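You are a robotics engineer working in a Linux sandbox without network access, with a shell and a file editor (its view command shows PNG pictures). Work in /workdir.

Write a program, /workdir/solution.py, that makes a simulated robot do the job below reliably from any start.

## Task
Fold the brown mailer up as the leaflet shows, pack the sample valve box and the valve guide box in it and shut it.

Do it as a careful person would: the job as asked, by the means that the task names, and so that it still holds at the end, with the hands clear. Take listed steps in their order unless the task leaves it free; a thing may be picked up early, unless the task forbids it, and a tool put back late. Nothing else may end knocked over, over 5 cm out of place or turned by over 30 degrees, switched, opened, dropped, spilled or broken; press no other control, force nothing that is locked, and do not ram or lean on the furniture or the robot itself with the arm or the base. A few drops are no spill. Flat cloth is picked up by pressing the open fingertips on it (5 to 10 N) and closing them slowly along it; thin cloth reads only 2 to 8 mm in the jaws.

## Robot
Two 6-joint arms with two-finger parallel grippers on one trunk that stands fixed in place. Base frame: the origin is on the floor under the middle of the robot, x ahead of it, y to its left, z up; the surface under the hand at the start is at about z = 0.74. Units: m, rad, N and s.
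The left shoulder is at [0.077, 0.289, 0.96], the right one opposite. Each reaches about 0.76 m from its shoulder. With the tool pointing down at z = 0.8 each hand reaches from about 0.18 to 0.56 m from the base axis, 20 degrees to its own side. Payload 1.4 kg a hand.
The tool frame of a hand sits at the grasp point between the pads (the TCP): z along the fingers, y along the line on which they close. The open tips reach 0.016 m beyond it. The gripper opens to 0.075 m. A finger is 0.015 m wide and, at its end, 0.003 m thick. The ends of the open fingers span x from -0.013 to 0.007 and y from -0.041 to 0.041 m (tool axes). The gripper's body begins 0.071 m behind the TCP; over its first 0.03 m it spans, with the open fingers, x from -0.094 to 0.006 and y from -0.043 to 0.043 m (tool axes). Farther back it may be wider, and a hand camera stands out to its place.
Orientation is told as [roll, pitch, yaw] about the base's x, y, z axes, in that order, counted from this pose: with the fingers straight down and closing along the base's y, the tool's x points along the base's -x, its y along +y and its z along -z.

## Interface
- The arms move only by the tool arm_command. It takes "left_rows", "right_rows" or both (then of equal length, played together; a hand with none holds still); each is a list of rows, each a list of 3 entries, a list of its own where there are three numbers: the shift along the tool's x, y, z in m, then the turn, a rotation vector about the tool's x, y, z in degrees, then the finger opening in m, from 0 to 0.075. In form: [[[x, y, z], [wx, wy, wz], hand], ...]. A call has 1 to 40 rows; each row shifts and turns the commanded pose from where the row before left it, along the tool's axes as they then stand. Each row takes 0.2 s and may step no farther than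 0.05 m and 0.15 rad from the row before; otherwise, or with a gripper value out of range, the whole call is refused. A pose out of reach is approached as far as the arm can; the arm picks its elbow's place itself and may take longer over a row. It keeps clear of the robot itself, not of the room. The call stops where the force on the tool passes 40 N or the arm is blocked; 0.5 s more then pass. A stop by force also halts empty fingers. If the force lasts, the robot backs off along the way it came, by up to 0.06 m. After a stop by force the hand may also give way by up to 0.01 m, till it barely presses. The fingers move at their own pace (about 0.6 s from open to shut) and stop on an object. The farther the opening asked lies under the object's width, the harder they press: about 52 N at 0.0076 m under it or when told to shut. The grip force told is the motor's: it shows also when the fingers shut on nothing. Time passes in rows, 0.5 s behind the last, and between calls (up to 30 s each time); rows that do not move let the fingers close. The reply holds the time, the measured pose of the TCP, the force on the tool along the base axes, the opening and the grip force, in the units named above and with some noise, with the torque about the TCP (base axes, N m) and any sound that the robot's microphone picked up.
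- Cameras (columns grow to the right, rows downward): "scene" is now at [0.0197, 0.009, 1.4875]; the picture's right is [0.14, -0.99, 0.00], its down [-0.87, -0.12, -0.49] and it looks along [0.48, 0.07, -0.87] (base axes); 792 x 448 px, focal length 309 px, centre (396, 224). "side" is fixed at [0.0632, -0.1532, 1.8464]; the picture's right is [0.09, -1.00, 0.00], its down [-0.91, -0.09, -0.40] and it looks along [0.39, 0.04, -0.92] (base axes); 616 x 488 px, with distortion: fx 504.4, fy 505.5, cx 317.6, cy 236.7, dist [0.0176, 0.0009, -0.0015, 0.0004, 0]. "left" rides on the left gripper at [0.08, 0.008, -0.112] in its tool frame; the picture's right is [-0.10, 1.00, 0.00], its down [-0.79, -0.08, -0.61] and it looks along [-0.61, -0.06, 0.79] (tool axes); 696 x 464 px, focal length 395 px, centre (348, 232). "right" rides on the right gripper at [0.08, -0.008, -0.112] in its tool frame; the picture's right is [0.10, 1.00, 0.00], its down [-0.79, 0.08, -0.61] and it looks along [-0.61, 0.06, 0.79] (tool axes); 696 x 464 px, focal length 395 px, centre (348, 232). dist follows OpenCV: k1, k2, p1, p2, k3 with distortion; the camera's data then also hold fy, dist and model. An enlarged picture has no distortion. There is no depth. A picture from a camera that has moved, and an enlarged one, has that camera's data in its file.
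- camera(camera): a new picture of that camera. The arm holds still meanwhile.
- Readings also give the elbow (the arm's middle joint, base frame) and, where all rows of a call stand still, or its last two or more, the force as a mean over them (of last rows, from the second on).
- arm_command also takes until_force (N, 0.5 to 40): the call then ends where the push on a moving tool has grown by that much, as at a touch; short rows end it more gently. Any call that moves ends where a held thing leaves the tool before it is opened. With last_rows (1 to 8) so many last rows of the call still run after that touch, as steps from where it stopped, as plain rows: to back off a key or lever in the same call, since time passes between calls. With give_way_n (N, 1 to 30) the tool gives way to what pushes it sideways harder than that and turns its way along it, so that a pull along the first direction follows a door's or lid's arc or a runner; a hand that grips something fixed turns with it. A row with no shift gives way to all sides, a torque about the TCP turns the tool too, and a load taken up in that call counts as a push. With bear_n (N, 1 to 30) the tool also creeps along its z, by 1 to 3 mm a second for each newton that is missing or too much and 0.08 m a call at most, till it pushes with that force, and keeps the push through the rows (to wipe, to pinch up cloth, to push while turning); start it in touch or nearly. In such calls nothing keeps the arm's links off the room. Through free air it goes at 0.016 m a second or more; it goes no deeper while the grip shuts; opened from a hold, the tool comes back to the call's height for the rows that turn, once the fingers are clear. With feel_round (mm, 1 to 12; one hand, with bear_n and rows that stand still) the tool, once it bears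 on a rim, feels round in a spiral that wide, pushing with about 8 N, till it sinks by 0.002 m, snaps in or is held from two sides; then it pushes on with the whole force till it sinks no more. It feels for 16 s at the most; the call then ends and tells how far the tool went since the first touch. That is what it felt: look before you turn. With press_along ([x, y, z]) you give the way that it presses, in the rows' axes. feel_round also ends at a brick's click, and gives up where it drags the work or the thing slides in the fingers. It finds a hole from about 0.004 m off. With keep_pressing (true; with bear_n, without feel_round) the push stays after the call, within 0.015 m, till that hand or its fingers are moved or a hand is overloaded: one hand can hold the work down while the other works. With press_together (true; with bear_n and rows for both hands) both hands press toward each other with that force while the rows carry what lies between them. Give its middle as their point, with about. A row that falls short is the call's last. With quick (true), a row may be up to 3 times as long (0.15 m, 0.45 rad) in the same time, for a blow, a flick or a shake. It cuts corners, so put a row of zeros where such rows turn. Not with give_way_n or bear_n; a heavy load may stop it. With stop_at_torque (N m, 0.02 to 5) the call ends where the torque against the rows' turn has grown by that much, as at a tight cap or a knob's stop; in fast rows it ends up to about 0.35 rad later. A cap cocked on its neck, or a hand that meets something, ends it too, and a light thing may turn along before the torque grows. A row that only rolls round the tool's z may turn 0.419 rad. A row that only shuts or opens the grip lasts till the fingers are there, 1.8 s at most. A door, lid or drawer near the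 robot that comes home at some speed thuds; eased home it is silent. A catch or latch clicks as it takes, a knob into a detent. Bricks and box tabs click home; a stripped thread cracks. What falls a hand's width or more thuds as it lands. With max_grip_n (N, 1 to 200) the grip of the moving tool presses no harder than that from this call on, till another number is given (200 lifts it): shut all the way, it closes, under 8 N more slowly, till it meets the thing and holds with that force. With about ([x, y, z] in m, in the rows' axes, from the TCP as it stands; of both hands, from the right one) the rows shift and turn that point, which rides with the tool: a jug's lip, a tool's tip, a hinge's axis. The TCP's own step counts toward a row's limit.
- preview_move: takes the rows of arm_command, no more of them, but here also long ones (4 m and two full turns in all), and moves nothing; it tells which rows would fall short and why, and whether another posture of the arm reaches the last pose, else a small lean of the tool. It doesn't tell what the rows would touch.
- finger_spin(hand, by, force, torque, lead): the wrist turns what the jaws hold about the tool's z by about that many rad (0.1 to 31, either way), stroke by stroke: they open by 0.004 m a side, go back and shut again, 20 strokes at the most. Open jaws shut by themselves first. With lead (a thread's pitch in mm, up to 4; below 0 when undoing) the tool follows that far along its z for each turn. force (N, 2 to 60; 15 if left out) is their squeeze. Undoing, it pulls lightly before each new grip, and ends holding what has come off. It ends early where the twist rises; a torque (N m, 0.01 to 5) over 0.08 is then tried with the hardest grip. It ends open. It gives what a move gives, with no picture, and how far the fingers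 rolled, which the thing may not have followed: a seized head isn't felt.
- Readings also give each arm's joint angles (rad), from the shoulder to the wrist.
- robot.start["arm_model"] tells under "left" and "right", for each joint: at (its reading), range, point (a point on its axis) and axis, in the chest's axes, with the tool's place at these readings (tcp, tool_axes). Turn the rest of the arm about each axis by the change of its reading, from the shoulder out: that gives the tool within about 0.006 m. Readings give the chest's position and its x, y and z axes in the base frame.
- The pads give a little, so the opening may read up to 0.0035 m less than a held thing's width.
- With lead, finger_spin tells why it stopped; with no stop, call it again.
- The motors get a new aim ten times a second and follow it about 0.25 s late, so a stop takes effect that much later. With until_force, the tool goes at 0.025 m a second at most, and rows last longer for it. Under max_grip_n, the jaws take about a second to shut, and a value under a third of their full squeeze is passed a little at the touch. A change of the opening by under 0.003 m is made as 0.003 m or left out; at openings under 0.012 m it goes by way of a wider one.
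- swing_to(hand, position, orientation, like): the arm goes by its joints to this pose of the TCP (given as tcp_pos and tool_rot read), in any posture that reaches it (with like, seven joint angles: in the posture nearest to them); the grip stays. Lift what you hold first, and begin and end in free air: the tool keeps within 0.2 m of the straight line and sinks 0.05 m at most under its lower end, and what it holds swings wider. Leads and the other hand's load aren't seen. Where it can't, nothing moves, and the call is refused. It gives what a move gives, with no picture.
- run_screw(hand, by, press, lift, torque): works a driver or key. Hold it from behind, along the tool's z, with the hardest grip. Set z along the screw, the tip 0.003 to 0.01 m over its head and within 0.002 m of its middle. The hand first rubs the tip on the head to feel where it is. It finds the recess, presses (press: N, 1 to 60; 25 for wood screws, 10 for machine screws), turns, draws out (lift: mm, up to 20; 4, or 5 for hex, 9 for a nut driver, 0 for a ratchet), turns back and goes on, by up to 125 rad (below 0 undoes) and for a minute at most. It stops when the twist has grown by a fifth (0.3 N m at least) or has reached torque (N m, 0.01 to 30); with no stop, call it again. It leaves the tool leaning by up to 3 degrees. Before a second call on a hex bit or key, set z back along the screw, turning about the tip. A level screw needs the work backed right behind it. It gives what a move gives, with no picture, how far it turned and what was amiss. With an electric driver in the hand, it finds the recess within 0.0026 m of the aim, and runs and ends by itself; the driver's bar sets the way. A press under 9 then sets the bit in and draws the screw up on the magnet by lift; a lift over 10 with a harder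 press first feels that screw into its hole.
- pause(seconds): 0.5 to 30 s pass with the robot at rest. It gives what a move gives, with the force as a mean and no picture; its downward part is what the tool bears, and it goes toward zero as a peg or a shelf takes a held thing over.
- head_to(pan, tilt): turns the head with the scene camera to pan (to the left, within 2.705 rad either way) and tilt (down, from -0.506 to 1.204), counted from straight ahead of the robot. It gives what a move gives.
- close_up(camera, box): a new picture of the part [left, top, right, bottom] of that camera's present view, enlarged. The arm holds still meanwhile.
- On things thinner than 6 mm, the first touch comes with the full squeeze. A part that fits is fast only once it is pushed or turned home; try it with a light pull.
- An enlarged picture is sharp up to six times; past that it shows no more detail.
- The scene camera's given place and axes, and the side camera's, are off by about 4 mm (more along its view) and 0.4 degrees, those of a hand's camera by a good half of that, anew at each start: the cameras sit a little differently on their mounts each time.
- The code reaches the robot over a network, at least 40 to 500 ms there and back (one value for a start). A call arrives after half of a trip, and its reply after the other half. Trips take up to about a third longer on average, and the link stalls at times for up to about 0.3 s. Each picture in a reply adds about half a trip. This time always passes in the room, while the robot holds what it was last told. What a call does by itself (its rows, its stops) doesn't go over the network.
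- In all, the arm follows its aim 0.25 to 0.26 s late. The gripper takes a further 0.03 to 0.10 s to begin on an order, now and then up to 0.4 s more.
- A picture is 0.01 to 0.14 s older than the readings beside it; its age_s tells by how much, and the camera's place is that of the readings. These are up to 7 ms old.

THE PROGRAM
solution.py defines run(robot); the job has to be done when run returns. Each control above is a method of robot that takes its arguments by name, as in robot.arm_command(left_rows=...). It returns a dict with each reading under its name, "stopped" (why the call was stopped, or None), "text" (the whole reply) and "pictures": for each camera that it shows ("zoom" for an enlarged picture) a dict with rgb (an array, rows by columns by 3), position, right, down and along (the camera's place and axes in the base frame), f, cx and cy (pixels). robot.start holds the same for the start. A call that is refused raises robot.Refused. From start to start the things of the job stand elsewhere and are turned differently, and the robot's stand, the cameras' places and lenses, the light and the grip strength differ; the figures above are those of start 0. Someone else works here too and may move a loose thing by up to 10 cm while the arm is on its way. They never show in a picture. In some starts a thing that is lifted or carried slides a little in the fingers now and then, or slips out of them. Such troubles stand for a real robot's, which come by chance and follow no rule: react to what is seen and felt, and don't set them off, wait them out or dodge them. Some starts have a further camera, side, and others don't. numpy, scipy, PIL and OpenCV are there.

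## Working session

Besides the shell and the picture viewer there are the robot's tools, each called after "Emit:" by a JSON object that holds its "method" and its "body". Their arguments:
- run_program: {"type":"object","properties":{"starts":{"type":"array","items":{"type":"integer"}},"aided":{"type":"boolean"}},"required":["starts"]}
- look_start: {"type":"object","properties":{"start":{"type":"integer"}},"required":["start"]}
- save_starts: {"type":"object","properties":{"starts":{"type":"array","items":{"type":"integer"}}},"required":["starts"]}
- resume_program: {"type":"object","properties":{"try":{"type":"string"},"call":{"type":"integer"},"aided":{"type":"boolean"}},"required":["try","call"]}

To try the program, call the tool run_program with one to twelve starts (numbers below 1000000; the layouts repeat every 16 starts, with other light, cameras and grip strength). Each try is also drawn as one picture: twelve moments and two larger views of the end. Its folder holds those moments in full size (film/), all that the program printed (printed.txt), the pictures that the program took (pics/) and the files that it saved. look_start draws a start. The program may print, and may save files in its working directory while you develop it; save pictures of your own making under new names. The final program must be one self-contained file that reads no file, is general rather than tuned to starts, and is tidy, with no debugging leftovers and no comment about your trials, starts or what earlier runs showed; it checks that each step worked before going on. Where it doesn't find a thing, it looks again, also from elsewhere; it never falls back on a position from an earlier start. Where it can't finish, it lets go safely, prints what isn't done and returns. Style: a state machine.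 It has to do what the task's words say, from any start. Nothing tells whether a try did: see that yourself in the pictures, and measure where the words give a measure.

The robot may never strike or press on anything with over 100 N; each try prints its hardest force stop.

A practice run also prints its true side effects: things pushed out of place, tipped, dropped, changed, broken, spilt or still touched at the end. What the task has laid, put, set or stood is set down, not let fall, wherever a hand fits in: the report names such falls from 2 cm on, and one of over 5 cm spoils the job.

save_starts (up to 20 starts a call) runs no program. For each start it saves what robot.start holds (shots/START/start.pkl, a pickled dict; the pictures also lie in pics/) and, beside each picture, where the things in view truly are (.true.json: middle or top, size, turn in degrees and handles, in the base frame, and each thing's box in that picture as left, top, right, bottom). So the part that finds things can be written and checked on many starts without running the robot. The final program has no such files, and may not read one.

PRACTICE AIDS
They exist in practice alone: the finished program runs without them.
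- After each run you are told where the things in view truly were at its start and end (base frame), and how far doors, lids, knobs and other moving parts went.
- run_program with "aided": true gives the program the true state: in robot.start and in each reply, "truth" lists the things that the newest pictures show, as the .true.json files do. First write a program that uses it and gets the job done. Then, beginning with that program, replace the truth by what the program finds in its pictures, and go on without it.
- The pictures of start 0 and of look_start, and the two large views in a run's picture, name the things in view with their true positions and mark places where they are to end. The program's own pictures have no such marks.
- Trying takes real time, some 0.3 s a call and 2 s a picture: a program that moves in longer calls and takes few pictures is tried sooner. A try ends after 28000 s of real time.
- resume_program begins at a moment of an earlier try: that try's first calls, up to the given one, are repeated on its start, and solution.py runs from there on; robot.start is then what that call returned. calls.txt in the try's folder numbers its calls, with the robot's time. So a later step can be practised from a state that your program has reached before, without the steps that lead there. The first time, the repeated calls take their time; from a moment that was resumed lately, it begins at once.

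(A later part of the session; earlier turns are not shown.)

```bash
cd /workdir; cat job.py
```

```text
# ---------------------------------------------------------------- the hands' work

PARKS = {BLUE: (0.30, 0.465), ORANGE: (0.39, -0.47)}
# A box's place in the tray, where along it the hand holds it, and the degrees by which that leans from the lid and dips its motor side.
BERTHS = {ORANGE: (0.018, 0.0295, 0, 23, 0), BLUE: (-0.001, -0.019, 0.01, 0, 6)}
LEEWAY = 0.028  # how much wider than a box the fingers come down round it
CREASE = 1.1  # N m that it takes to fold a metre of crease
LID = ('L', 'T', 'lW', 'rW')
LID_LEFT = on_table([0.35, 0.02, 0.0])
LID_AWAY = on_table([0.372, 0.008, rad(-91)])
HUB = pose([0, 0.06, 0])
SPOTS = np.array([(x, y, 3) for x, y in symmetric([(195, 0), (125, 0), (115, -88), (115, 88), (105, 185)]) + [(0, -90), (0, 175), (0, 255)]]) / 1000
# The fingertip's way behind an ear: the ear's angle, the spot on the flat blank, and the hand's heading, lean and roll.
EAR_WAYS = {'B': [(-8, 130, 76, 25, 52, 70), (45, 130, 82, 40, 53, 60), (85, 130, 86, 60, 52, 40), (105, 130, 84, 70, 47, 25),
                  (125, 129, 77, 80, 46, 12), (142, 129, 71, 88, 46, 2)],
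            'F': [(-8, 134, 73, 10, 52, 0), (50, 134, 78, 10, 52, 0), (100, 130, 90, 2, 52, 0), (141, 129, 90, -7, 52, 0)]}
# The way of two fingertips that shut the lid: angles of lid and tuck flap, mm from their hinge on each, and the push.
LID_WAY = [(-3, 86, -3, 44, 0), (0, 104, 13, 44, 2), (4, 116, 22, 42, 4), (18, 117, 28, 40, 4), (32, 117, 32, 38, 4), (44, 117, 34, 37, 4),
           (52, 118, 35, 36, 3.5), (59, 120, 36, 35, 3), (66, 116, 36, 33, 3), (67, 100, 34, 30, 2), (68, 60, 34, 32, 2), (74, 25, 30, 40, 3),
           (82, 15, 30, 45, 4), (90, 8, 28, 45, 9)]


def steps(a, b, by):
    return np.linspace(a, b, int(np.ceil(abs(b - a) / by)) + 1)


class Hands(Eyes):
    """What the hands can do to the mailer and the two boxes."""

    def at(self, point, z, y, touch=(0, 0)):
        """A tool pose from a fingertip place in the mailer's axes, in mm."""
        return self.M @ aimed(np.array(point) / 1000, z, y, np.array(touch) / 1000)

    def press(self, spots, force, spot=(0, 0)):
        """Set hovering fingertips down gently at their poses and bear on them."""
        self.move({a: [raised(T, 0.007)] for a, T in spots.items()})
        self.settle(list(spots), 0.002)
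        self.move({a: [raised(T, -0.002), Go(T, None, -force * UP, spot)] for a, T in spots.items()}, 0.022)

    def pin(self, arm, point, z, y, opening=0.07, force=18):
        """Hold the card down with both fingertips."""
        T = max((self.at(point, z, np.multiply(y, flip)) for flip in (1, -1)),
                key=lambda T: self.ease(arm, [T, raised(T, 0.09)], opening))
        self.approach(arm, raised(T, 0.09), opening)
        arm.holding = True
        self.press({arm: T}, force)

    def unpin(self, arm):
        arm.holding = False
        self.move({arm: [arm.goal(), raised(arm.goal(), 0.09)]})

    def stroke(self, arm, points):
        """Poses that lead the shut fingertips over points, as many of them as are in easy reach."""
        best = (0, 0, [])
        blocks = STAND + [self.leaflet] + self.box_blocks()
        for lean, roll in ((3, 0), (3, 1), (3, -1), (18, 1), (18, -1), (32, 1), (32, -1)):
            way = []
            for p in points:
                away = unit((p - [0.06, 0.3 * arm.s, 0]) * [1, 1, 0])
                T = aimed(p, leaning(lean, away), np.cross(UP, away)) @ pose([0, 0, 0], Rz(roll * np.pi / 2))
                joints = [arm.joints_for(raised(T, h)) for h in (0, 0.05)]
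                if p[0] < 0.265 or min(map(slack, joints)) < 0.08 or min(gap(*balls(arm, q, 0), blocks) for q in joints) < 0.005:
                    break
                way.append(T)
            best = max(best, (len(way), -lean, way), key=lambda b: b[:2])
        return best[2]

    def slide_blank(self, goal, weight=6):
        """Bear on the flat blank with both hands, far apart, and slide it towards goal, as far as one stroke gets."""
        places = [between(self.M @ HUB, goal @ HUB, u) @ inv(HUB) for u in np.linspace(0, 1, 13)]
        arms, best = (self.left, self.right), (0, None)
        strokes = [[(spot, self.stroke(arm, [apply(M, spot) for M in places])) for spot in SPOTS] for arm in arms]
        for (one, left), (two, right) in itertools.product(*strokes):
            span, count = min(norm(one - two), 0.32), 0
            for poses in zip(left, right) if span > 0.2 and min(len(left), len(right)) * span > best[0] else ():
                (a, ra), (b, rb) = (balls(arm, arm.joints_for(T), 0) for arm, T in zip(arms, poses))
                if (norm(a[:, None] - b, axis=2) - ra[:, None] - rb).min() < 0.03:
                    break
                count += 1
            if count > 1 and count * span > best[0]:
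                best = (count * span, {self.left: left[:count], self.right: right[:count]})
        if not best[0]:
            raise Stuck('the hands do not reach the flat mailer')
        ways = best[1]
        for arm, way in ways.items():
            self.travel(arm, raised(way[0], 0.04), 0.0)
        self.press({arm: way[0] for arm, way in ways.items()}, weight)
        self.move({arm: [Go(B, None, weight * (0.4 * unit((B - A)[:3, 3] + 1e-9) - UP)) for A, B in zip(way, way[1:])]
                   for arm, way in ways.items()}, 0.08, rest=1)
        self.move({arm: [way[-1], raised(way[-1], 0.05)] for arm, way in ways.items()})

    def wall_grasp(self, x, lean, flip, upright):
        """A tool pose, in the mailer's axes, that has the front wall's top between the fingertips."""
        return frames({'F': upright})['F'] @ aimed([x, -0.101, 0.0015], [np.sin(rad(lean)), np.cos(rad(lean)), 0], UP * flip)

    def pinch(self, arm, T, near):
        self.approach(arm, near, 0.04)
        self.move({arm: [T]})
        self.settle([arm], 0.002)
        arm.holding = True
        self.move({arm: [Go(T, 0.0)]}, rest=5, max_grip_n=35)
        if abs(arm.width - CARD) > 0.002:
            raise Stuck('the fingers have missed the card')

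    def let_go(self, arm, away=None):
        T = arm.goal()
        self.move({arm: [T, Go(T, 0.03)]}, rest=2, max_grip_n=200)
        arm.holding = False
        self.move({arm: [backed(T, 0.05) if away is None else away]})

    def hold_front(self, arm, x=0.05):
        """Hold the mailer down by its upright front wall, from the arm's own side."""
        T, upright = (self.M @ self.wall_grasp(-x * arm.s, 42 * arm.s, arm.s, angle) for angle in (self.angles['F'], 89))
        self.pinch(arm, T, raised(T, 0.045))
        self.move({arm: [Go(upright, None, -4 * UP), Go(upright, None, -12 * UP)]}, 0.05)
        self.angles['F'] = 88

    def turn_tray(self, goal):
        """Take the mailer by its upright front wall and slide it to goal."""
        places, options = [between(self.M, goal, u) for u in np.linspace(0, 1, 9)], []
        for arm, x, lean, flip in itertools.product(self.arms.values(), (-0.06, -0.03, 0.03, 0.06), (0, 15, -15, 30, -30), (1, -1)):
            way = [M @ self.wall_grasp(x, lean, flip, 85) for M in places]
            ease = self.ease(arm, way + [raised(way[0], 0.045), raised(way[-1], 0.045)], 0.04)
            if ease > 0:
                room = min(gap(*(b[10:] for b in balls(arm, arm.joints_for(T), 0)), self.panels(M, LID)) for M, T in zip(places, way))
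                options.append((min(ease, 8 * room), arm, way))
        if not options:
            raise Stuck('no hand can turn the mailer')
        _, arm, way = max(options, key=lambda o: o[0])
        self.go_home(self.other(arm))
        self.pinch(arm, way[0], raised(way[0], 0.045))
        self.move({arm: [raised(T, 0.001) for T in way]}, 0.08, rest=2)
        self.M = goal
        self.let_go(arm)

    def ease(self, arm, poses, grip=0.0):
        """How easily the arm takes these poses: under zero, it cannot."""
        joints = [arm.joints_for(T) for T in poses]
        spare = min(map(slack, joints))
        if spare < 0.02:
            return -1.0
        return min(spare - 0.02, 5 * min(gap(*balls(arm, q, grip), STAND + [self.leaflet]) for q in joints))

    def crease(self, hinges, out, length, roll=38, weight=24, squeeze=14):
        """Break a flat flap's crease: one fingertip comes against its edge, the other stands behind the hinge, and the hand rolls."""
        out, wide = np.array([*out, 0.0]), length + 12

        def hand(hinge, flip, degrees, width, height=0, beyond=0):
            z, y = leaning(degrees, out), leaning(degrees + 90, out)
            return self.at([*hinge, 3 + height] + (beyond - 12) * out, z, y * flip, (0, -flip * width / 2))

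        def poses(*where):
            return (hand(*where, -5, wide, 40, 8), hand(*where, -5, wide, 3.5, 8), hand(*where, -5, wide, 3.5, -6), hand(*where, -5, wide),
                    hand(*where, roll, wide - 3), hand(*where, roll, 75), backed(hand(*where, roll, 75, 30), 0.02))

        arm, way, flip = max(((a, poses(h, f), f) for a in self.arms.values() for h in hinges for f in (1, -1)),
                             key=lambda option: self.ease(*option[:2], 0.075))
        outward, outer, inner = self.M[:3, :3] @ out, (0, flip * wide / 2000), (0, -flip * wide / 2000)
        self.approach(arm, way[0], wide / 1000)
        self.press({arm: way[1]}, 1.5, outer)
        self.move({arm: [Go(way[2], None, -1.5 * (UP + outward), outer)]}, 0.03, rest=1)
        shift = pose(outward * (outward @ (arm.tool() - way[3])[:3, 3]))
        down, rolled, end, away = (shift @ T for T in way[3:])
        self.move({arm: [Go(down, None, -3 * UP)]}, 0.03)
        for degrees in range(5):
            level = between(down, rolled, degrees / (roll + 5))
            self.move({arm: [Go(level, None, -weight * UP, inner)]}, 0.03)
            if np.cross(UP, arm.torque) @ outward < 0.012 * weight:  # the inner fingertip bears its share
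                break
        self.move({arm: [Go(level, (wide - 13) / 1000, -weight * UP, inner)]}, rest=3, max_grip_n=squeeze)
        self.move({arm: [Go(rolled, None, -weight * UP, inner)]}, 0.09, rest=4)
        self.move({arm: [Go(end, 0.075, -weight * UP, inner)]}, rest=2, max_grip_n=200)
        self.move({arm: [end, away]})

    def behind(self, panel, angles, point, z, y, force, opening=0.0, spot=(0, 0)):
        """The fingertip pushing on the outer face of a panel, at a point given as on the flat blank."""
        F = frames({**self.angles, **angles})[panel]
        p = apply(F, [point[0] / 1000, point[1] / 1000, -0.002])
        p[2] = max(p[2], 0.002)
        return Go(self.M @ aimed(p, z, y, spot), opening, self.M[:3, :3] @ F[:3, 2] * force, spot)

    def wedge(self, arm, T, out):
        """Slide the fingertips along the bench under a flap's raised edge, to T."""
        out = self.M[:3, :3] @ out
        self.travel(arm, raised(pose(out * 0.04) @ T, 0.04), 0.0)
        self.press({arm: pose(out * 0.04) @ T}, 1.5)
        for push in (2, 3.5, 5):
            self.move({arm: [Go(T, None, -1.5 * UP - push * out)]}, 0.03)
            if out @ (arm.tool() - T)[:3, 3] < 0.005:
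                return
        self.move({arm: [pose(out * 0.04) @ T]}, 0.05)
        raise Stuck('the fingertips do not get under the flap')

    def raise_wall(self, arm, wall, x, arc, hold=12):
        """Push the front or back wall up and well beyond upright; arc lists (degrees, mm from the hinge)."""
        out = Y if wall == 'B' else -Y
        arc = [(a, np.interp(a, *zip(*arc))) for a in np.unique(np.r_[steps(arc[0][0], arc[-1][0], 10), [a for a, r in arc]])]
        way = max(([self.behind(wall, {wall: a}, (x, out[1] * (56.5 + r)), leaning(52, -out), out * flip, CREASE * 180 / r * min(1, a / 15))
                    for a, r in arc] for flip in (1, -1)), key=lambda w: self.ease(arm, [go.pose for go in w]))
        self.wedge(arm, way[0].pose, out)
        self.move({arm: way}, [0.1 if a < 115 else 0.02 for a, _ in arc])  # beyond that, its ears come down on the sides
        self.pause(hold)
        self.move({arm: [backed(way[-1].pose, 0.13)]})
        self.angles.update({wall: 87, 'l' + wall + 'E': -8, 'r' + wall + 'E': -8})

    def fold_ear(self, arm, wall, hold=11):
        """Push an ear on the arm's side round its upright hinge, well beyond square; low down, so that its wall stays put."""
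        side, back, ear = -arm.s, (1 if wall == 'B' else -1), arm.name[0] + wall + 'E'
        table, way = np.array(EAR_WAYS[wall]), []
        for a in steps(table[0, 0], table[-1, 0], 15):
            out, height, heading, lean, roll = (np.interp(a, table[:, 0], column) for column in table.T[1:])
            towards = -side * np.cos(rad(heading)) * X + np.sin(rad(heading)) * Y
            z = leaning(lean, towards)
            way.append(self.behind(ear, {ear: a}, (side * out, back * height), z, turn(z * side * rad(roll)) @ np.cross(UP, towards),
                                   CREASE * 57 / 40 * (a > 0)))
        ready = pose(self.M[:3, :3] @ Y * back * 0.012) @ way[0].pose
        self.travel(arm, pose(self.M[:3, :3] @ [side * 0.04, 0, 0.02]) @ ready, 0.0)
        self.move({arm: [ready]}, 0.07)
        self.settle([arm], 0.002)
        self.move({arm: way})
        self.pause(hold)
        self.move({arm: [go.pose for go in way[:5:-1]] + [raised(backed(way[6].pose, 0.04), 0.03)]})
        self.angles[ear] = 90

    def stand_back(self, arm):
        """Bring the back wall upright, by a push behind the lid's wing."""
        side, wing = -arm.s, arm.name[0] + 'W'
        towards = -side * np.cos(rad(15)) * X + np.sin(rad(15)) * Y
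        way = [self.behind(wing, {'B': a}, (side * 115, 175), leaning(60, towards), side * towards, 0) for a in (56, 70, 82, 94)]
        aside = pose(self.M[:3, :3] @ X * side * 0.05)
        self.travel(arm, aside @ way[0].pose, 0.0)
        self.move({arm: way}, 0.07, rest=3)
        self.move({arm: [way[2].pose, aside @ way[2].pose]})
        self.angles['B'] = 86

    def behind_side(self, arm, outer, rolled, inward, forward, along, opening=0):
        """A fingertip behind the inner wall on the arm's side: angles of the wall and of its roll, the hand's leans, and mm."""
        side, key = -arm.s, arm.name[0]
        R = Rx(rad(forward)) @ Ry(side * rad(inward))
        angles = {key + 'O': outer, key + 'T': rolled / 2, key + 'I': rolled / 2}
        force = CREASE * 110 / (42 if rolled else 112) * min(1, outer / 15)
        return self.behind(key + 'I', angles, (side * np.interp(outer, (20, 90), (208, 205)), along), R @ -UP, R @ -X, force,
                           opening / 1000, (0.006 * forward / 40, side * opening / 2000))

    def raise_side(self, arm, holder):
        """Tip the tray to get under its flat side, raise that against the ears, and bend its inner half over them."""
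        side, held = -arm.s, holder.goal()
        rise = [self.behind_side(arm, a, 0, np.interp(a, (30, 90), (52, 35)), np.interp(a, (20, 90), (0, 25)), -30) for a in steps(0, 90, 10)]
        over = [self.behind_side(arm, 90, a, np.interp(a, (0, 70), (35, 0)), np.interp(a, (0, 60), (25, 40)), np.interp(a, (0, 80), (-30, 0)))
                for a in steps(10, 80, 10)]
        edge = self.M @ pose([-side * 0.093, 0, 0])
        self.move({holder: [held, edge @ pose([0, 0, 0], Ry(-side * rad(5.5))) @ inv(edge) @ held]}, 0.05)
        try:
            self.wedge(arm, rise[0].pose, side * X)
        finally:
            self.move({holder: [held]}, 0.05)
        self.move({holder: [Go(held, None, -16 * UP)]})
        self.move({arm: rise})
        self.move({arm: over}, 0.08)
        self.move({arm: [self.behind_side(arm, 90, 80, 0, 40, 0, 56)]}, 0.025)

    def catch_side(self, arm):
        """Take a half rolled side wall between the fingers and bring it upright."""
        wall, T = arm.name[0] + 'O', self.behind_side(arm, 90, 90, 0, 40, 0, 62).pose
        way = [self.M @ frames({wall: a})[wall] @ inv(self.M @ frames({wall: 90})[wall]) @ T for a in steps(min(self.angles[wall], 88), 96, 10)]
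        self.travel(arm, backed(way[0], 0.06), 0.062)
        self.move({arm: way}, 0.05)

    def roll_side(self, arm):
        """Fold the inner wall down over the ears, between the fingers."""
        way = [self.behind_side(arm, 90, a, 0, 40, np.interp(a, (80, 155), (0, 20)), opening)
               for a, opening in ((95, 58), (115, 52), (135, 42), (155, 28), (172, 16))]
        self.move({arm: way[:2]}, 0.025)
        self.move({arm: way[2:]}, 0.025)

    def latch(self, arm):
        """Close the fingers on the doubled side wall, so that its tabs stand over their slots, and press it home with the palm."""
        side, key, clicks = -arm.s, arm.name[0], self.clicks
        T, outward = self.M @ aimed([side * 0.089, 0.024, 0.012], leaning(46, Y), -X, (0.006, 0)), self.M[:3, 0] * side
        self.move({arm: [Go(raised(T, 0.012), 0.017)]}, 0.03, rest=2)
        self.move({arm: [Go(T, None, -3 * UP)]}, 0.02, rest=1)
        for opening, push in ((0.013, 5), (0.009, 5), (0.009, 22), (0.0, 22), (0.013, 24),
                              (0.013, 6), (0.008, 6), (0.008, 28), (0.0, 28), (0.013, 30)):
            self.move({arm: [Go(T, opening, 3 * outward - push * UP)]}, 0.03, rest=3)
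            if self.clicks > clicks:
                break
        self.move({arm: [Go(T, 0.013, -12 * UP), Go(T, None, -22 * UP)]}, 0.02, rest=2)
        self.move({arm: [raised(T, 0.004), Go(raised(T, 0.004), 0.03)]}, rest=2)
        self.move({arm: [raised(T, 0.08)]})
        self.angles.update(zip((key + 'O', key + 'T', key + 'I'), (90, 90, 90) if self.clicks > clicks else (52, 36, 72)))

    def push_round(self, arm, way, free, hold=11):
        """Push a panel round its hinge till it stops, keep it there, and come back.

        The way has a place for each few degrees, the first `free` of them short of the panel. The fingertip's measured
        place tells how far the panel has got and whether the push suffices. The other hand takes the reaction."""
        holder = self.other(arm)
        held, bearing = holder.goal(), holder.wrench[:3]
        tips = [apply(go.pose, [*go.spot, TIP]) for go in way]
        last, at, gain, stalls = len(way) - 1, free, 0.7, 0
        self.move({arm: [go.pose for go in way[:free]]})
        while at < last and stalls < (2 if at > 0.86 * last else 6):
            goal, force = min(at + 4, last), gain * way[at].force
            reaction = Go(held, None, bearing - force, torque=np.cross(apply(held, [0, 0, TIP]) - tips[at], force))
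            self.move({arm: [way[goal]._replace(force=force)], holder: [reaction]})
            tip = apply(arm.tool(), [*way[goal].spot, TIP])
            now = min(range(max(free, at - 6), min(at + 12, last) + 1), key=lambda k: abs(unit(way[k].force) @ (tip - tips[k])))
            gain = np.clip(gain + 0.1 * (goal - 1 - now), 0.5, 1.8)
            at, stalls = max(at, now), (stalls + 1) * (now <= at)
        if at > 0.8 * last:
            self.pause(hold)
        back = way[at:last // 2:-3] or [way[at]]
        self.move({arm: [go.pose for go in back] + [backed(back[-1].pose, 0.06)], holder: [Go(held, None, bearing)]})
        if at <= 0.8 * last:
            raise Stuck('a flap jams')

    def hold_lid(self, arm):
        """Hold the upright lid from the arm's side, across its flat wing."""
        T = self.M @ frames(self.angles)['L'] @ aimed([-arm.s * 0.064, 0.182, 0.0015], [arm.s * 0.9, -0.43, 0], UP * arm.s)
        self.pinch(arm, T, backed(T, 0.09))

    def fold_tuck(self, arm):
        """Push the tuck flap of the upright lid over, well beyond square."""
        side = -arm.s
        way = [self.behind('T', {'T': a}, (side * 15, 273), leaning(35, -side * X), -side * Y, 1.4 * CREASE * 154 / 44, spot=(0.004, 0))
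               for a in steps(0, 124, 4)]
        self.travel(arm, backed(way[0].pose, 0.05), 0.0)
        self.push_round(arm, way, 4)
        self.angles['T'] = 90

    def fold_wing(self, arm, most):
        """Push the lid's wing on the arm's side round its upright hinge, well beyond square; low down, so that the lid stays up."""
        side, wing, way = -arm.s, arm.name[0] + 'W', []
        for a in steps(-20, most, 4):
            towards = Rz(-side * rad(np.interp(a, (60, 160), (15, 48)))) @ X * -side
            way.append(self.behind(wing, {wing: a}, (side * 124, 166), leaning(62, towards), side * towards, 1.2 * CREASE * 100 / 42,
                                   spot=(np.interp(a, (20, 160), (0.006, -0.003)), 0)))
        self.travel(arm, pose(self.M[:3, 0] * side * 0.04) @ way[0].pose, 0.0)
        self.push_round(arm, way, 5)
        self.angles[wing] = 90

    def astride_lid(self, arm, lid, tuck, on_lid, on_tuck, force):
        """One fingertip on the lid and the other on the tuck flap, so many mm from the hinge between them."""
        places, side = frames({**self.angles, 'L': lid, 'T': tuck}), -arm.s
        back = apply(places['L'], [side * 0.015, 0.2291 - on_lid / 1000, 0])
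        span = back - apply(places['T'], [side * 0.015, 0.2291 + on_tuck / 1000, 0])
        spot = (0.004, -side * norm(span) / 2)
        z = np.cross(unit(span), X) - 0.45 * side * X
        return Go(self.M @ aimed(back, z, -side * span, spot), norm(span), -force * UP, spot)

    def shut(self, arm):
        """Fold the lid down between two fingertips that keep the tuck flap bent in, so that it enters behind the front wall."""
        lid = self.angles['L']
        rows = [row for row in LID_WAY if row[0] > min(lid, 64)]
        way = [self.astride_lid(arm, *row) for row in ([(lid - 4, min(rows[0][1], self.angles['T']) - 8, 25, 40, 0)] + rows if lid > 15 else LID_WAY)]
        self.approach(arm, backed(way[0].pose, 0.03), way[0].grip)
        self.move({arm: way[:1]})
        self.settle([arm], 0.002)
        for go in way[1:]:
            self.move({arm: [go]}, 0.05)
        self.pause(10)
        T = arm.goal()
        self.move({arm: [T, raised(T, 0.06)]}, 0.04)
        self.angles.update(L=90, T=90)

    def freedom(self, arm, poses, grip):
        """How easily the arm takes these poses without meeting the folded mailer: under zero, it cannot."""
        ease = self.ease(arm, poses, grip)
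        if ease <= 0 or self.is_flat():
            return ease
        walls = self.panels(self.M, list(PANELS)[1:])
        return min(ease, 10 * min(gap(*balls(arm, arm.joints_for(T), grip), walls) for T in poses))

    def plans(self, arm, name, goals, dips, tilts, along=0):
        """Ways to carry a box: how awkward each is, a grasp across its width in its axes, and one of these poses to set it down in."""
        B, size, plans = self.boxes[name], SIZES[name], []
        for dip, tilt, flip in itertools.product(dips, tilts, (1, -1)):
            R = Rx(rad(tilt)) @ Ry(rad(dip * flip))
            grasp = aimed([along, 0, size[2] / 2 - 0.014 + 0.012 * abs(np.sin(rad(tilt)))], R @ -UP, R @ Y * flip)
            freedom = self.freedom(arm, [B @ grasp, backed(B @ grasp, 0.06)], size[1] + LEEWAY)
            for G in goals if freedom > 0.02 else ():
                spare = min(freedom, self.ease(arm, [G @ grasp, backed(G @ grasp, 0.08)], 0.05), 0.6)
                if spare > 0.02:
                    plans.append((abs(dip) / 30 + abs(tilt) / 8 - spare, grasp, G))
        return plans

    def take_box(self, arm, name, grasp):
        """Close the fingers on a box, after a last look from just above it. Gives the tool's pose."""
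        B, size = self.boxes[name], SIZES[name]
        self.travel(arm, backed(B @ grasp, 0.06), size[1] + LEEWAY)
        self.move({arm: [backed(B @ grasp, 0.028)]}, 0.06)
        seen, share = fit_box(self.hand_view(arm), name, B)
        if share < 0.25 or stride(B, seen, 0.015, 0.25) > 1:
            raise Stuck('the %s is no longer where it was seen' % name)
        T = seen @ grasp
        self.move({arm: [backed(T, 0.028), T]}, 0.05)
        self.settle([arm], 0.002)
        if arm.tool()[2, 3] > T[2, 3] + 0.005:
            raise Stuck('a finger has come down on the %s' % name)
        self.move({arm: [Go(T, 0.0)]}, rest=7, max_grip_n=12)
        if abs(arm.width - size[1]) > 0.006:
            raise Stuck('the fingers have missed the %s' % name)
        del self.boxes[name]
        arm.cargo = np.array([[*apply(inv(grasp), X * x), norm(size[1:]) / 2, 0] for x in np.linspace(-0.42, 0.42, 5) * size[0]])
        return T

    def set_down(self, arm, T, check=True):
        """Lower the box in the fingers until it stands, and let go."""
        self.move({arm: [raised(T, 0.015)]}, 0.07)
        self.settle([arm], 0.0015)
        self.move({arm: [raised(T, -0.002)]}, 0.02)
        if check and arm.tool()[2, 3] > T[2, 3] + 0.008:
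            raise Stuck('the box does not go down')
        arm.cargo = arm.cargo[:0]
        self.move({arm: [Go(raised(T, -0.001), max(arm.width, 0.034) + 0.009)]}, rest=3, max_grip_n=200)
        self.move({arm: [raised(T, 0.015), raised(backed(T, 0.07), 0.015)]}, [0.04, 0.1])

    def carry(self, arm, name, plans, rise):
        """Carry a box by the easiest plan, coming in so high over its goal; if that goes wrong, put it back."""
        _, grasp, G = min(plans, key=lambda plan: plan[0])
        origin, T = self.take_box(arm, name, grasp), G @ grasp
        over = G @ pose([0, 0, rise]) @ grasp
        beside = pose(self.M[:3, 0] * -arm.s * 0.23) @ over
        way = [raised(beside, -0.045), beside, over] if rise > 0.05 else [over]
        try:
            self.move({arm: [raised(origin, 0.04)]})
            (self.approach if rise > 0.05 else self.travel)(arm, way[0])
            self.move({arm: way}, 0.09)
            self.set_down(arm, T)
        except (Stuck, self.robot.Refused) as trouble:
            if len(arm.cargo) and 'left the tool' not in str(trouble):
                self.move({arm: [raised(arm.goal(), max(0, over[2, 3] - arm.goal()[2, 3]))]})
                self.travel(arm, raised(origin, 0.04))
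                self.set_down(arm, origin, False)
            raise
        self.boxes[name] = raised(on_table(flat_of(G)), SIZES[name][2] / 2)

    def drag(self, arm, name, to):
        """Bear on a box with the shut fingertips and slide it towards a place."""
        top = self.boxes[name][:3, 3] + UP * SIZES[name][2] / 2
        shift = (to - top) * [1, 1, 0]
        shift *= min(1, 0.08 / norm(shift))
        hands = [aimed(top, leaning(lean, Rz(a) @ X), Rz(a + roll) @ Y)
                 for lean in (0, 20, 35) for a in np.arange(8) * np.pi / 4 for roll in np.arange(4) * np.pi / 2]
        freedom, T = max(((self.freedom(arm, [U for V in (T, pose(shift) @ T) for U in (V, raised(V, 0.07))], 0.0), T) for T in hands),
                         key=lambda option: option[0])
        if freedom <= 0:
            raise Stuck('the %s is out of reach' % name)
        self.travel(arm, raised(T, 0.07), 0.0)
        self.press({arm: T}, 4)
        self.move({arm: [Go(pose(shift) @ T, None, 1.5 * unit(shift) - 4 * UP)]}, 0.04, rest=1)
        self.move({arm: [pose(shift) @ T, raised(pose(shift) @ T, 0.07)]})
        self.boxes[name] = pose(shift) @ self.boxes[name]

    def is_parked(self, name):
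        return name in self.boxes and norm(self.boxes[name][:2, 3] - PARKS[name]) < 0.04 and abs(self.boxes[name][0, 0]) < 0.45

    def park(self, arm, name):
        """Set a box aside, lying along the bench if the grasp allows it; where the fingers do not get round it, slide it."""
        self.see_box(name)
        goals = [pose([*PARKS[name], TABLE + SIZES[name][2] / 2], Rz(a)) for a in np.arange(0, 2 * np.pi, np.pi / 8)]
        leans = (0, 15, -15, 30, -30, -45), (0, 12, -12, 24, -24)
        if plans := self.plans(arm, name, goals[4::8], *leans) or self.plans(arm, name, goals, *leans):
            self.carry(arm, name, plans, 0.04)
        else:
            self.drag(arm, name, goals[0][:3, 3])

    def pack(self, arm, name):
        """Set a box into the tray, clear of the one that is in it, and tipped about its length so that the hand clears the lid."""
        (_, width, height), (x, y, along, tip, dip) = SIZES[name], BERTHS[name]
        for other, B in self.packed.items():
            y = max(y - 0.004, min(y, B[1, 3] - (width + SIZES[other][1]) / 2 - 0.005))
        edge = np.sign(tip) * width / 2
        G = self.M @ pose([x, y - edge, CARD], Rx(rad(tip))) @ pose([0, edge, height / 2])
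        ends = (G, along), (G @ pose([0, 0, 0], Rz(np.pi)), -along)
        if plans := [plan for goal, along in ends for plan in self.plans(arm, name, [goal], [dip], [0], along)]:
            self.carry(arm, name, plans, 0.092)
        else:
            self.park(arm, name)

    def withdraw(self):
        """After a step that broke off: stop pushing, open the fingers and draw the hands back, a holding one last."""
        for arm in sorted(self.arms.values(), key=lambda a: a.holding):
            T, arm.cargo, arm.holding = arm.tool(), arm.cargo[:0], False
            ways = [away for away in (raised(backed(T, 0.06), 0.02), raised(T, 0.07), backed(T, 0.07)) if self.ease(arm, [away]) > -0.1]
            if ways and stride(T, arm.home(), 0.05, 0.2) > 1:
                self.move({arm: [T, Go(T, min(0.075, max(0.02, arm.width + 0.012)))]}, rest=2, max_grip_n=200)
                self.move({arm: ways[:1]}, 0.06)
```

```bash
cd /workdir; cat machine.py; cat dev.py; cat exp_full.py; cat tail.py; cat mk.sh; cat rs.sh
```

```text
# ---------------------------------------------------------------- the state machine

# A state: its task in words, the test that it is done, what it does, the hinge angles that may then be seen, and how often to try.
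State = namedtuple('State', 'task done act choices tries', defaults=((), 3))
# How a side wall may lie: the angles of its outer wall, its top and its inner wall.
WALL_SHAPES = [(0, 0, 0), (50, 0, 0), (14, 28, 57), (51, 44, 65), (90, 90, 90)]
LID_SHAPES = [(0, 75), (20, 75), (35, 75), (50, 75), (65, 102), (78, 95), (90, 90)]  # lid and tuck flap


def rivals(name, *angles):
    return [{name: angle} for angle in angles]


class Job(Hands):
    """The job as a row of states. The machine is always in the first state whose result it has not seen."""

    def __init__(self, robot):
        super().__init__(robot)
        self.surveyed, self.tries = False, Counter()

    def states(self):
        left, right, up = self.left, self.right, lambda name, least: self.angles[name] > least
        front, back = rivals('F', 0, 15, 45, 70, 88), rivals('B', 0, 30, 65, 85)
        states = [State('find the mailer and the two boxes', lambda: self.surveyed, self.survey)]

        def for_each(arms, task, done, act, choices=lambda key: (), tries=3):
            states.extend(State(task % arm.name, partial(done, arm.name[0]), partial(act, arm), choices(arm.name[0]), tries) for arm in arms)

        def lessons(task, least, count):
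            states.extend(State(task % arm.name, lambda arm=arm: len(self.sights[arm.name]) >= least, partial(self.learn_arm, arm, count))
                          for arm in (left, right))

        lessons('get to know the %s arm', 3, 4)
        states += [State('put the %s aside' % name, partial(self.is_aside, name), partial(self.park, arm, name), tries=5)
                   for arm, name in ((left, BLUE), (right, ORANGE))]
        states += [State('bring the mailer within reach', self.is_placed, self.place, tries=12)]
        lessons('get to know the %s arm well', 9, 8)
        states += [State('crease the front wall', lambda: up('F', 10), self.crease_front, [front], 5),
                   State('raise the front wall', lambda: up('F', 55), self.raise_front, [front]),
                   State('lift the edge of the tuck flap', lambda: up('T', 10) or up('B', 55), self.crease_tuck, [rivals('T', 0, 18)], 5),
                   State('raise the back wall', lambda: up('B', 55), self.raise_back, [back])]
        for_each((right, left), 'fold in the %s ears', lambda k: up(k + 'FE', 65) and up(k + 'BE', 65), self.fold_ears,
                 lambda k: [rivals(k + ear, -8, 40, 85) for ear in ('FE', 'BE')])
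        for_each((right, left), 'roll the %s side wall home', self.is_walled, self.fold_side,
                 lambda k: [[{k + 'O': o, k + 'T': t, k + 'I': i} for o, t, i in WALL_SHAPES]])
        states += [State('pack the %s' % name, lambda name=name: name in self.packed, partial(self.load, arm, name), tries=5)
                   for arm, name in ((right, ORANGE), (left, BLUE))]
        states += [State('fold the tuck flap', lambda: up('T', 55) or up('L', 30), self.bend_tuck,
                         [rivals('T', 18, 45, 75), rivals('rW', 0, 50, 95)])]
        for_each((right, left), 'fold the %s wing of the lid', lambda k: up(k + 'W', 78), self.bend_wing, lambda k: [rivals(k + 'W', 0, 50, 95)])
        return states + [State('shut the lid', lambda: up('L', 84), partial(self.shut, left),
                               [[{'L': lid, 'T': tuck} for lid, tuck in LID_SHAPES]])]

    def survey(self):
        self.go_home(*sorted(self.arms.values(), key=lambda arm: -abs(arm.goal()[1, 3])))
        self.leaflet = find_leaflet(self.head_view()) or self.leaflet
        self.see_blank()
        for name in SIZES:
            self.see_box(name)
        self.surveyed = True

    def is_aside(self, name):
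        return self.is_parked(name) or not self.is_flat()

    def is_walled(self, key):
        return self.angles[key + 'O'] > 80 and self.angles[key + 'T'] > 75

    def workplace(self):
        return LID_AWAY if self.angles['B'] > 55 else LID_LEFT

    def is_placed(self):
        leeway = 1 if self.is_flat() or self.angles['B'] > 55 else 1.6
        return stride(self.M, self.workplace(), 0.018, 0.08) < leeway or self.angles['L'] > 30

    def place(self):
        (self.turn_tray if self.angles['F'] > 55 else self.slide_blank)(self.workplace())

    def crease_front(self):
        self.crease([(35, -56.5), (-35, -56.5)], (0, -1), 63)
        self.angles['F'] = 15

    def crease_tuck(self):
        self.crease([(0, 229.1), (30, 229.1), (-30, 229.1)], (0, 1), 56)
        self.angles['T'] = 18

    def raise_front(self):
        self.pin(self.left, (0, 12, 3), leaning(45, -Y), X)
        self.raise_wall(self.right, 'F', 35, [(0, 48), (160, 46)])
        self.go_home(self.right)
        self.unpin(self.left)

    def raise_back(self):
        self.pin(self.right, (186, 0, 3), leaning(40, Y), X, 0.03)
        self.raise_wall(self.left, 'B', 45, [(0, 208), (80, 205), (100, 55), (160, 50)])
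        self.go_home(self.left)
        self.unpin(self.right)

    def fold_ears(self, arm):
        holder = self.other(arm)
        self.hold_front(holder)
        for wall in 'BF':
            if self.angles[arm.name[0] + wall + 'E'] <= 65:
                self.fold_ear(arm, wall)
        self.go_home(arm)
        self.let_go(holder)

    def fold_side(self, arm):
        holder = self.other(arm)
        self.hold_front(holder, 0.03)
        if self.angles['B'] < 85:
            self.stand_back(arm)
        if self.angles[arm.name[0] + 'T'] + self.angles[arm.name[0] + 'I'] < 70:
            self.raise_side(arm, holder)
        else:
            self.catch_side(arm)
        self.roll_side(arm)
        self.latch(arm)
        self.go_home(arm)
        self.let_go(holder)

    def load(self, arm, name):
        self.see_box(name)
        if not self.is_inside(name):
            self.pack(arm, name)
            self.look([])
            self.see_box(name)
        if self.is_inside(name) and not self.is_stowed(name):
            self.stow(arm, name)
            self.look([])
            self.see_box(name)
        if self.is_inside(name):
            self.packed[name] = inv(self.M) @ self.boxes.pop(name)

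    def is_inside(self, name):
        return all(abs(apply(inv(self.M), self.boxes[name][:3, 3])[:2]) < [0.093, 0.06] - SIZES[name][:2] / 2)

    def is_stowed(self, name):
        """Whether a box in the tray leaves room for the lid's flaps and for the box that is to follow."""
        x, y, _ = apply(inv(self.M) @ self.boxes[name], CORNERS * SIZES[name]).T
        return abs(x).max() < 0.074 and y.min() > (0.0 if name == ORANGE else -0.049)

    def stow(self, arm, name):
        holder = self.other(arm)
        self.hold_front(holder, 0.06)
        self.drag(arm, name, apply(self.M, [*BERTHS[name][:2], 0]))
        self.go_home(arm)
        self.let_go(holder)

    def bend_tuck(self):
        self.hold_lid(self.left)
        self.fold_tuck(self.right)
        if self.angles['rW'] <= 78:
            self.fold_wing(self.right, 151)
        self.go_home(self.right)
        self.let_go(self.left, backed(self.left.goal(), 0.09))

    def bend_wing(self, arm):
        holder = self.other(arm)
        self.hold_front(holder, 0.01)
        self.fold_wing(arm, 160)
        self.go_home(arm)
        self.let_go(holder)

    def look(self, choices):
        """Bring the hands out of the way and see how things stand."""
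        self.go_home()
        if self.is_flat():
            self.see_blank()
        else:
            loose = ['L' if self.is_walled('l') and self.is_walled('r') else 'B', 'T']
            self.see_mailer(list(choices) + [rivals(name, self.angles[name]) for name in loose if self.angles[name] or name == 'L'])
            if any('L' in group[0] for group in choices):
                self.see_lid(self.left, list(choices) + [rivals('T', 75)])

    def attempt(self, action):
        """Do something; where it breaks off, say why. Tells whether it ran through."""
        try:
            action()
        except (Stuck, self.robot.Refused) as trouble:
            print('  broke off:', trouble)
            return False
        return True

    def step(self, state):
        print(state.task)
        if not self.attempt(state.act):
            self.attempt(self.withdraw)
        return not self.surveyed or any(self.attempt(partial(self.look, state.choices)) for _ in range(2))

    def run(self):
        states = self.states()
        while state := next((s for s in states if not s.done()), None):
            self.tries[state.task] += 1
            if self.tries[state.task] > state.tries or not self.step(state):
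                print('Not done:', '; '.join(s.task for s in states[states.index(state):]))
                return
        print('The mailer is folded, packed and shut.')


def run(robot):
    Job(robot).run()


import pickle,sys,time
np.set_printoptions(precision=3,suppress=True,linewidth=200)
def P(*a):
    with open('out.txt','a') as f: f.write(' '.join(map(str,a))+'\n')
class Spy:
    def __init__(s,robot,n=0,known=None): s.r=robot; s.n=n; s.start=robot.start; s.Refused=robot.Refused; s.known=known or {}; s.t=0; s.g=None; s.log=[]; s.note(robot.start); s.tag=''
    def note(s,r):
        for t in r.get('truth',[]): s.known[t['name']]=t
        s.truth=list(s.known.values())
    def __getattr__(s,k):
        f=getattr(s.r,k)
        def g(**kw):
            s.n+=1; s.tag=where(); r=f(**kw); s.note(r); s.t=r.get('t',s.t)
            for a in r:
                if a in('stopped','text','t','taken','truth','pictures','chest position','chest axes','head pan, tilt','stops so far') or a.startswith('left') or a.startswith('right') or 'times' in a: continue
                if a=='heard' and str(r[a]).count('click')==0 and 'thud' not in str(r[a]) and 'crack' not in str(r[a]): continue
                P('  ~',s.n,s.tag,a[:40],str(r[a])[:60])
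            if s.g is not None and 'left_tcp_pos' in r:
                h={}
                for n,a in s.g.arms.items(): h[n]=(a.tool_at(inverse(a.s,told_pose(r,n)),a.way),r[n+'_grip_width'],a.goal(),r[n+'_wrist_force'],r[n+'_finger_force'])
                pickle.dump(dict(n=s.n,hands=h,truth=s.truth,M=s.g.M,boxes=dict(s.g.boxes),tag=s.tag,t=s.t,raw={n:(inverse(a.s,a.told),inverse(a.s,told_pose(r,n)),r[n+'_wrist_force'],r[n+'_torque']) for n,a in s.g.arms.items()}),open('log.pkl','ab'))
            return r
        return g
SHORT={'front wall':'F','back wall':'B','lid':'L','tuck flap':'T','front ear':'FE','back ear':'BE','outer wall':'O','wall top':'T','inner wall':'I','lid wing':'W'}
def truth_angles(tr):
    o={}
    for t in tr:
        if 'now' in t:
            n=t['name'][13:]; p=''
            for w in('left ','right '):
                if n.startswith(w): p=w[0]; n=n[len(w):]
            o[p+SHORT.get(n,n)]=t['now']
    return o
def truth_M(tr):
    t=[t for t in tr if t['name']=='brown mailer']
    return on_table([*t[0]['centre'][:2],rad(t[0]['yaw'])]) if t else None
def truth_boxes(tr): return {t['name']:pose(t['centre'],Rz(rad(t['yaw']))) for t in tr if t['name'] in('sample valve box','valve guide box')}
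def angs(tr,only=None):
    o=['%s=%.0f'%kv for kv in sorted(truth_angles(tr).items()) if abs(kv[1])>1.5 and (only is None or kv[0] in only)]
    return ' '.join(o+['M(%d %d %d)%d/%d'%(t['centre'][0]*1e3,t['centre'][1]*1e3,t['centre'][2]*1e3-741,t['yaw'],t['tilt']) for t in tr if t['name']=='brown mailer'])
def where():
    f=sys._getframe(2); o=[]
    while f:
        n=f.f_code.co_name
        if n in vars(Hands) or n in('travel','see_box','see_blank','see_mailer','learn_arm'): o.append(n)
        f=f.f_back
    return '<'.join(o[:3])
def save(g,tag):
    r=g.robot; d={k:v for k,v in g.__dict__.items() if k not in('arms','left','right','robot','reply','wide')}; d['pan']=None
    pickle.dump((r.n,r.known,d,{n:a.__dict__ for n,a in g.arms.items()}),open('st_%s.pkl'%tag,'wb'))
def load(robot,run,tag):
    n,known,d,arms=pickle.load(open('/workdir/runs/%s/st_%s.pkl'%(run,tag),'rb')); g=Dev.__new__(Dev); g.__dict__.update(d); g.robot=Spy(robot,n,known); g.arms={}; g.reply=robot.start
    for k,v in arms.items(): a=Arm.__new__(Arm); a.__dict__.update(v); g.arms[k]=a
    g.left,g.right=g.arms['left'],g.arms['right']; g.robot.g=g; g.tries=Counter()
    if isinstance(g.packed,set): g.packed={k:pose([0.02,0.025,0.013]) for k in g.packed}
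    return g
def fresh(robot):
    g=Dev(Spy(robot)); g.robot.g=g; return g
CHEAT=False; MAXTRY=99
def fmt(a): return ' '.join('%s=%.0f'%kv for kv in a.items() if abs(kv[1])>1.5)
def dM(A,B): return '(%.0f %.0f %.1f)'%tuple(flat_of(inv(A)@B)*[1e3,1e3,57.3])
class Dev(Job):
    shift=np.eye(4)
    def enlarged(g,points):
        v=Job.enlarged(g,points); g.zoomed=g.robot.n; return v
    def see_blank(g):
        Job.see_blank(g); T=truth_M(g.robot.truth)
        if T is not None: g.shift=g.M@inv(T)
    def see_mailer(g,choices):
        T=truth_M(g.robot.truth); prior=(g.M,dict(g.angles))
        try: Job.see_mailer(g,choices)
        except Stuck:
            if not CHEAT: raise
            P('   vision stuck')
        if T is None: return
        T=g.shift@truth_M(g.robot.truth); ta=truth_angles(g.robot.truth)
        pickle.dump(dict(n=g.zoomed,prior=prior,choices=choices,M=T,angles=ta,mounting=g.mounting,boxes={k:g.shift@v for k,v in truth_boxes(g.robot.truth).items()}),open('looks.pkl','ab'))
        off={k:g.angles[k]-v for k,v in ta.items() if k in g.angles and abs(g.angles[k]-v)>5}
        P('   vis',dM(T,g.M),fmt(off))
        if CHEAT: g.M=T; g.angles={k:(lambda v:v*(abs(v)>1.5))(ta.get(k,0)) for k in PANELS}
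    def approach(g,arm,T,grip=None):
        g.travel(arm,T,grip); a=likeness(g.mailer_view())(g.M,g.angles).share
        if a>0.045: P('   approach',where(),'%.2f'%a)
        if a>0.08: raise Stuck('the mailer is no longer where it was seen')
    def see_lid(g,arm,choices):
        try: Job.see_lid(g,arm,choices)
        finally: P('   lid',fmt({k:g.angles[k] for k in 'LT'}),angs(g.robot.truth,['L','T']))
    def see_box(g,name):
        Job.see_box(g,name); T=truth_boxes(g.robot.truth).get(name)
        if T is not None: P('   box',name[:6],dM(g.shift@T,g.boxes[name]),'at',T[:3,3]) if stride(pose((g.shift@T)[:3,3]),pose(g.boxes[name][:3,3]),0.004,1)>1 else 0
    def attempt(g,action):
        try: action()
        except (Stuck,g.robot.Refused) as e:
            import traceback; P('  BROKE',g.robot.n,str(e)[:130],'<'.join(f.name for f in traceback.extract_tb(e.__traceback__)[1:5])); return False
        return True
    def step(g,state):
        n=g.robot.n; save(g,n); before=truth_angles(g.robot.truth)
        if getattr(g,'until','') and g.until in state.task or g.tries[state.task]>MAXTRY: raise SystemExit
        ok=Job.step(g,state); now=truth_angles(g.robot.truth) or g.angles; before=before or getattr(g,'seen',{}); g.seen=dict(now)
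        P('%d %s: %s %s t%d'%(n,state.task[:28],' '.join('%s=%.0f'%(k,v) for k,v in now.items() if abs(v-before.get(k,0))>2.5),'(%.0f %.0f %.0f)'%tuple(flat_of(g.M)*[1e3,1e3,57.3]) if g.M is not None else '',g.robot.t)); return ok
    def survey(g):
        Job.survey(g); t=[t for t in g.robot.truth if 'leaflet' in t['name']]
        P('   leaflet',flat_of(g.leaflet[0]),'%.2f'%g.leaflet[1][1],[(x['centre'][:2],x['yaw']) for x in t])
CHEAT=False
def print(*a): P(*a) if a[0][0].isupper() else 0
def run(robot): fresh(robot).run()
_run=run
def run(robot):
    import traceback
    try: _run(robot)
    except SystemExit: P('until')
    except Exception as e: P('EXC',type(e).__name__,str(e)[:200],[(f.name,f.lineno) for f in traceback.extract_tb(e.__traceback__)][1:7])
cd /workdir; cat core.py vis.py eyes.py job.py machine.py > final.py; cat final.py dev.py ${1:-exp.py} tail.py > solution.py; python3 -c "import ast;ast.parse(open('solution.py').read())"
# sh rs.sh RUN CALL [until] [cheat]
cd /workdir; cat > exp.py <<F
CHEAT=${4:-True}
def print(*a): P(*a) if a[0][0].isupper() else 0
def run(robot):
    g=load(robot,'$1',$2); g.until='$3'; g.run()
F
sh mk.sh
```

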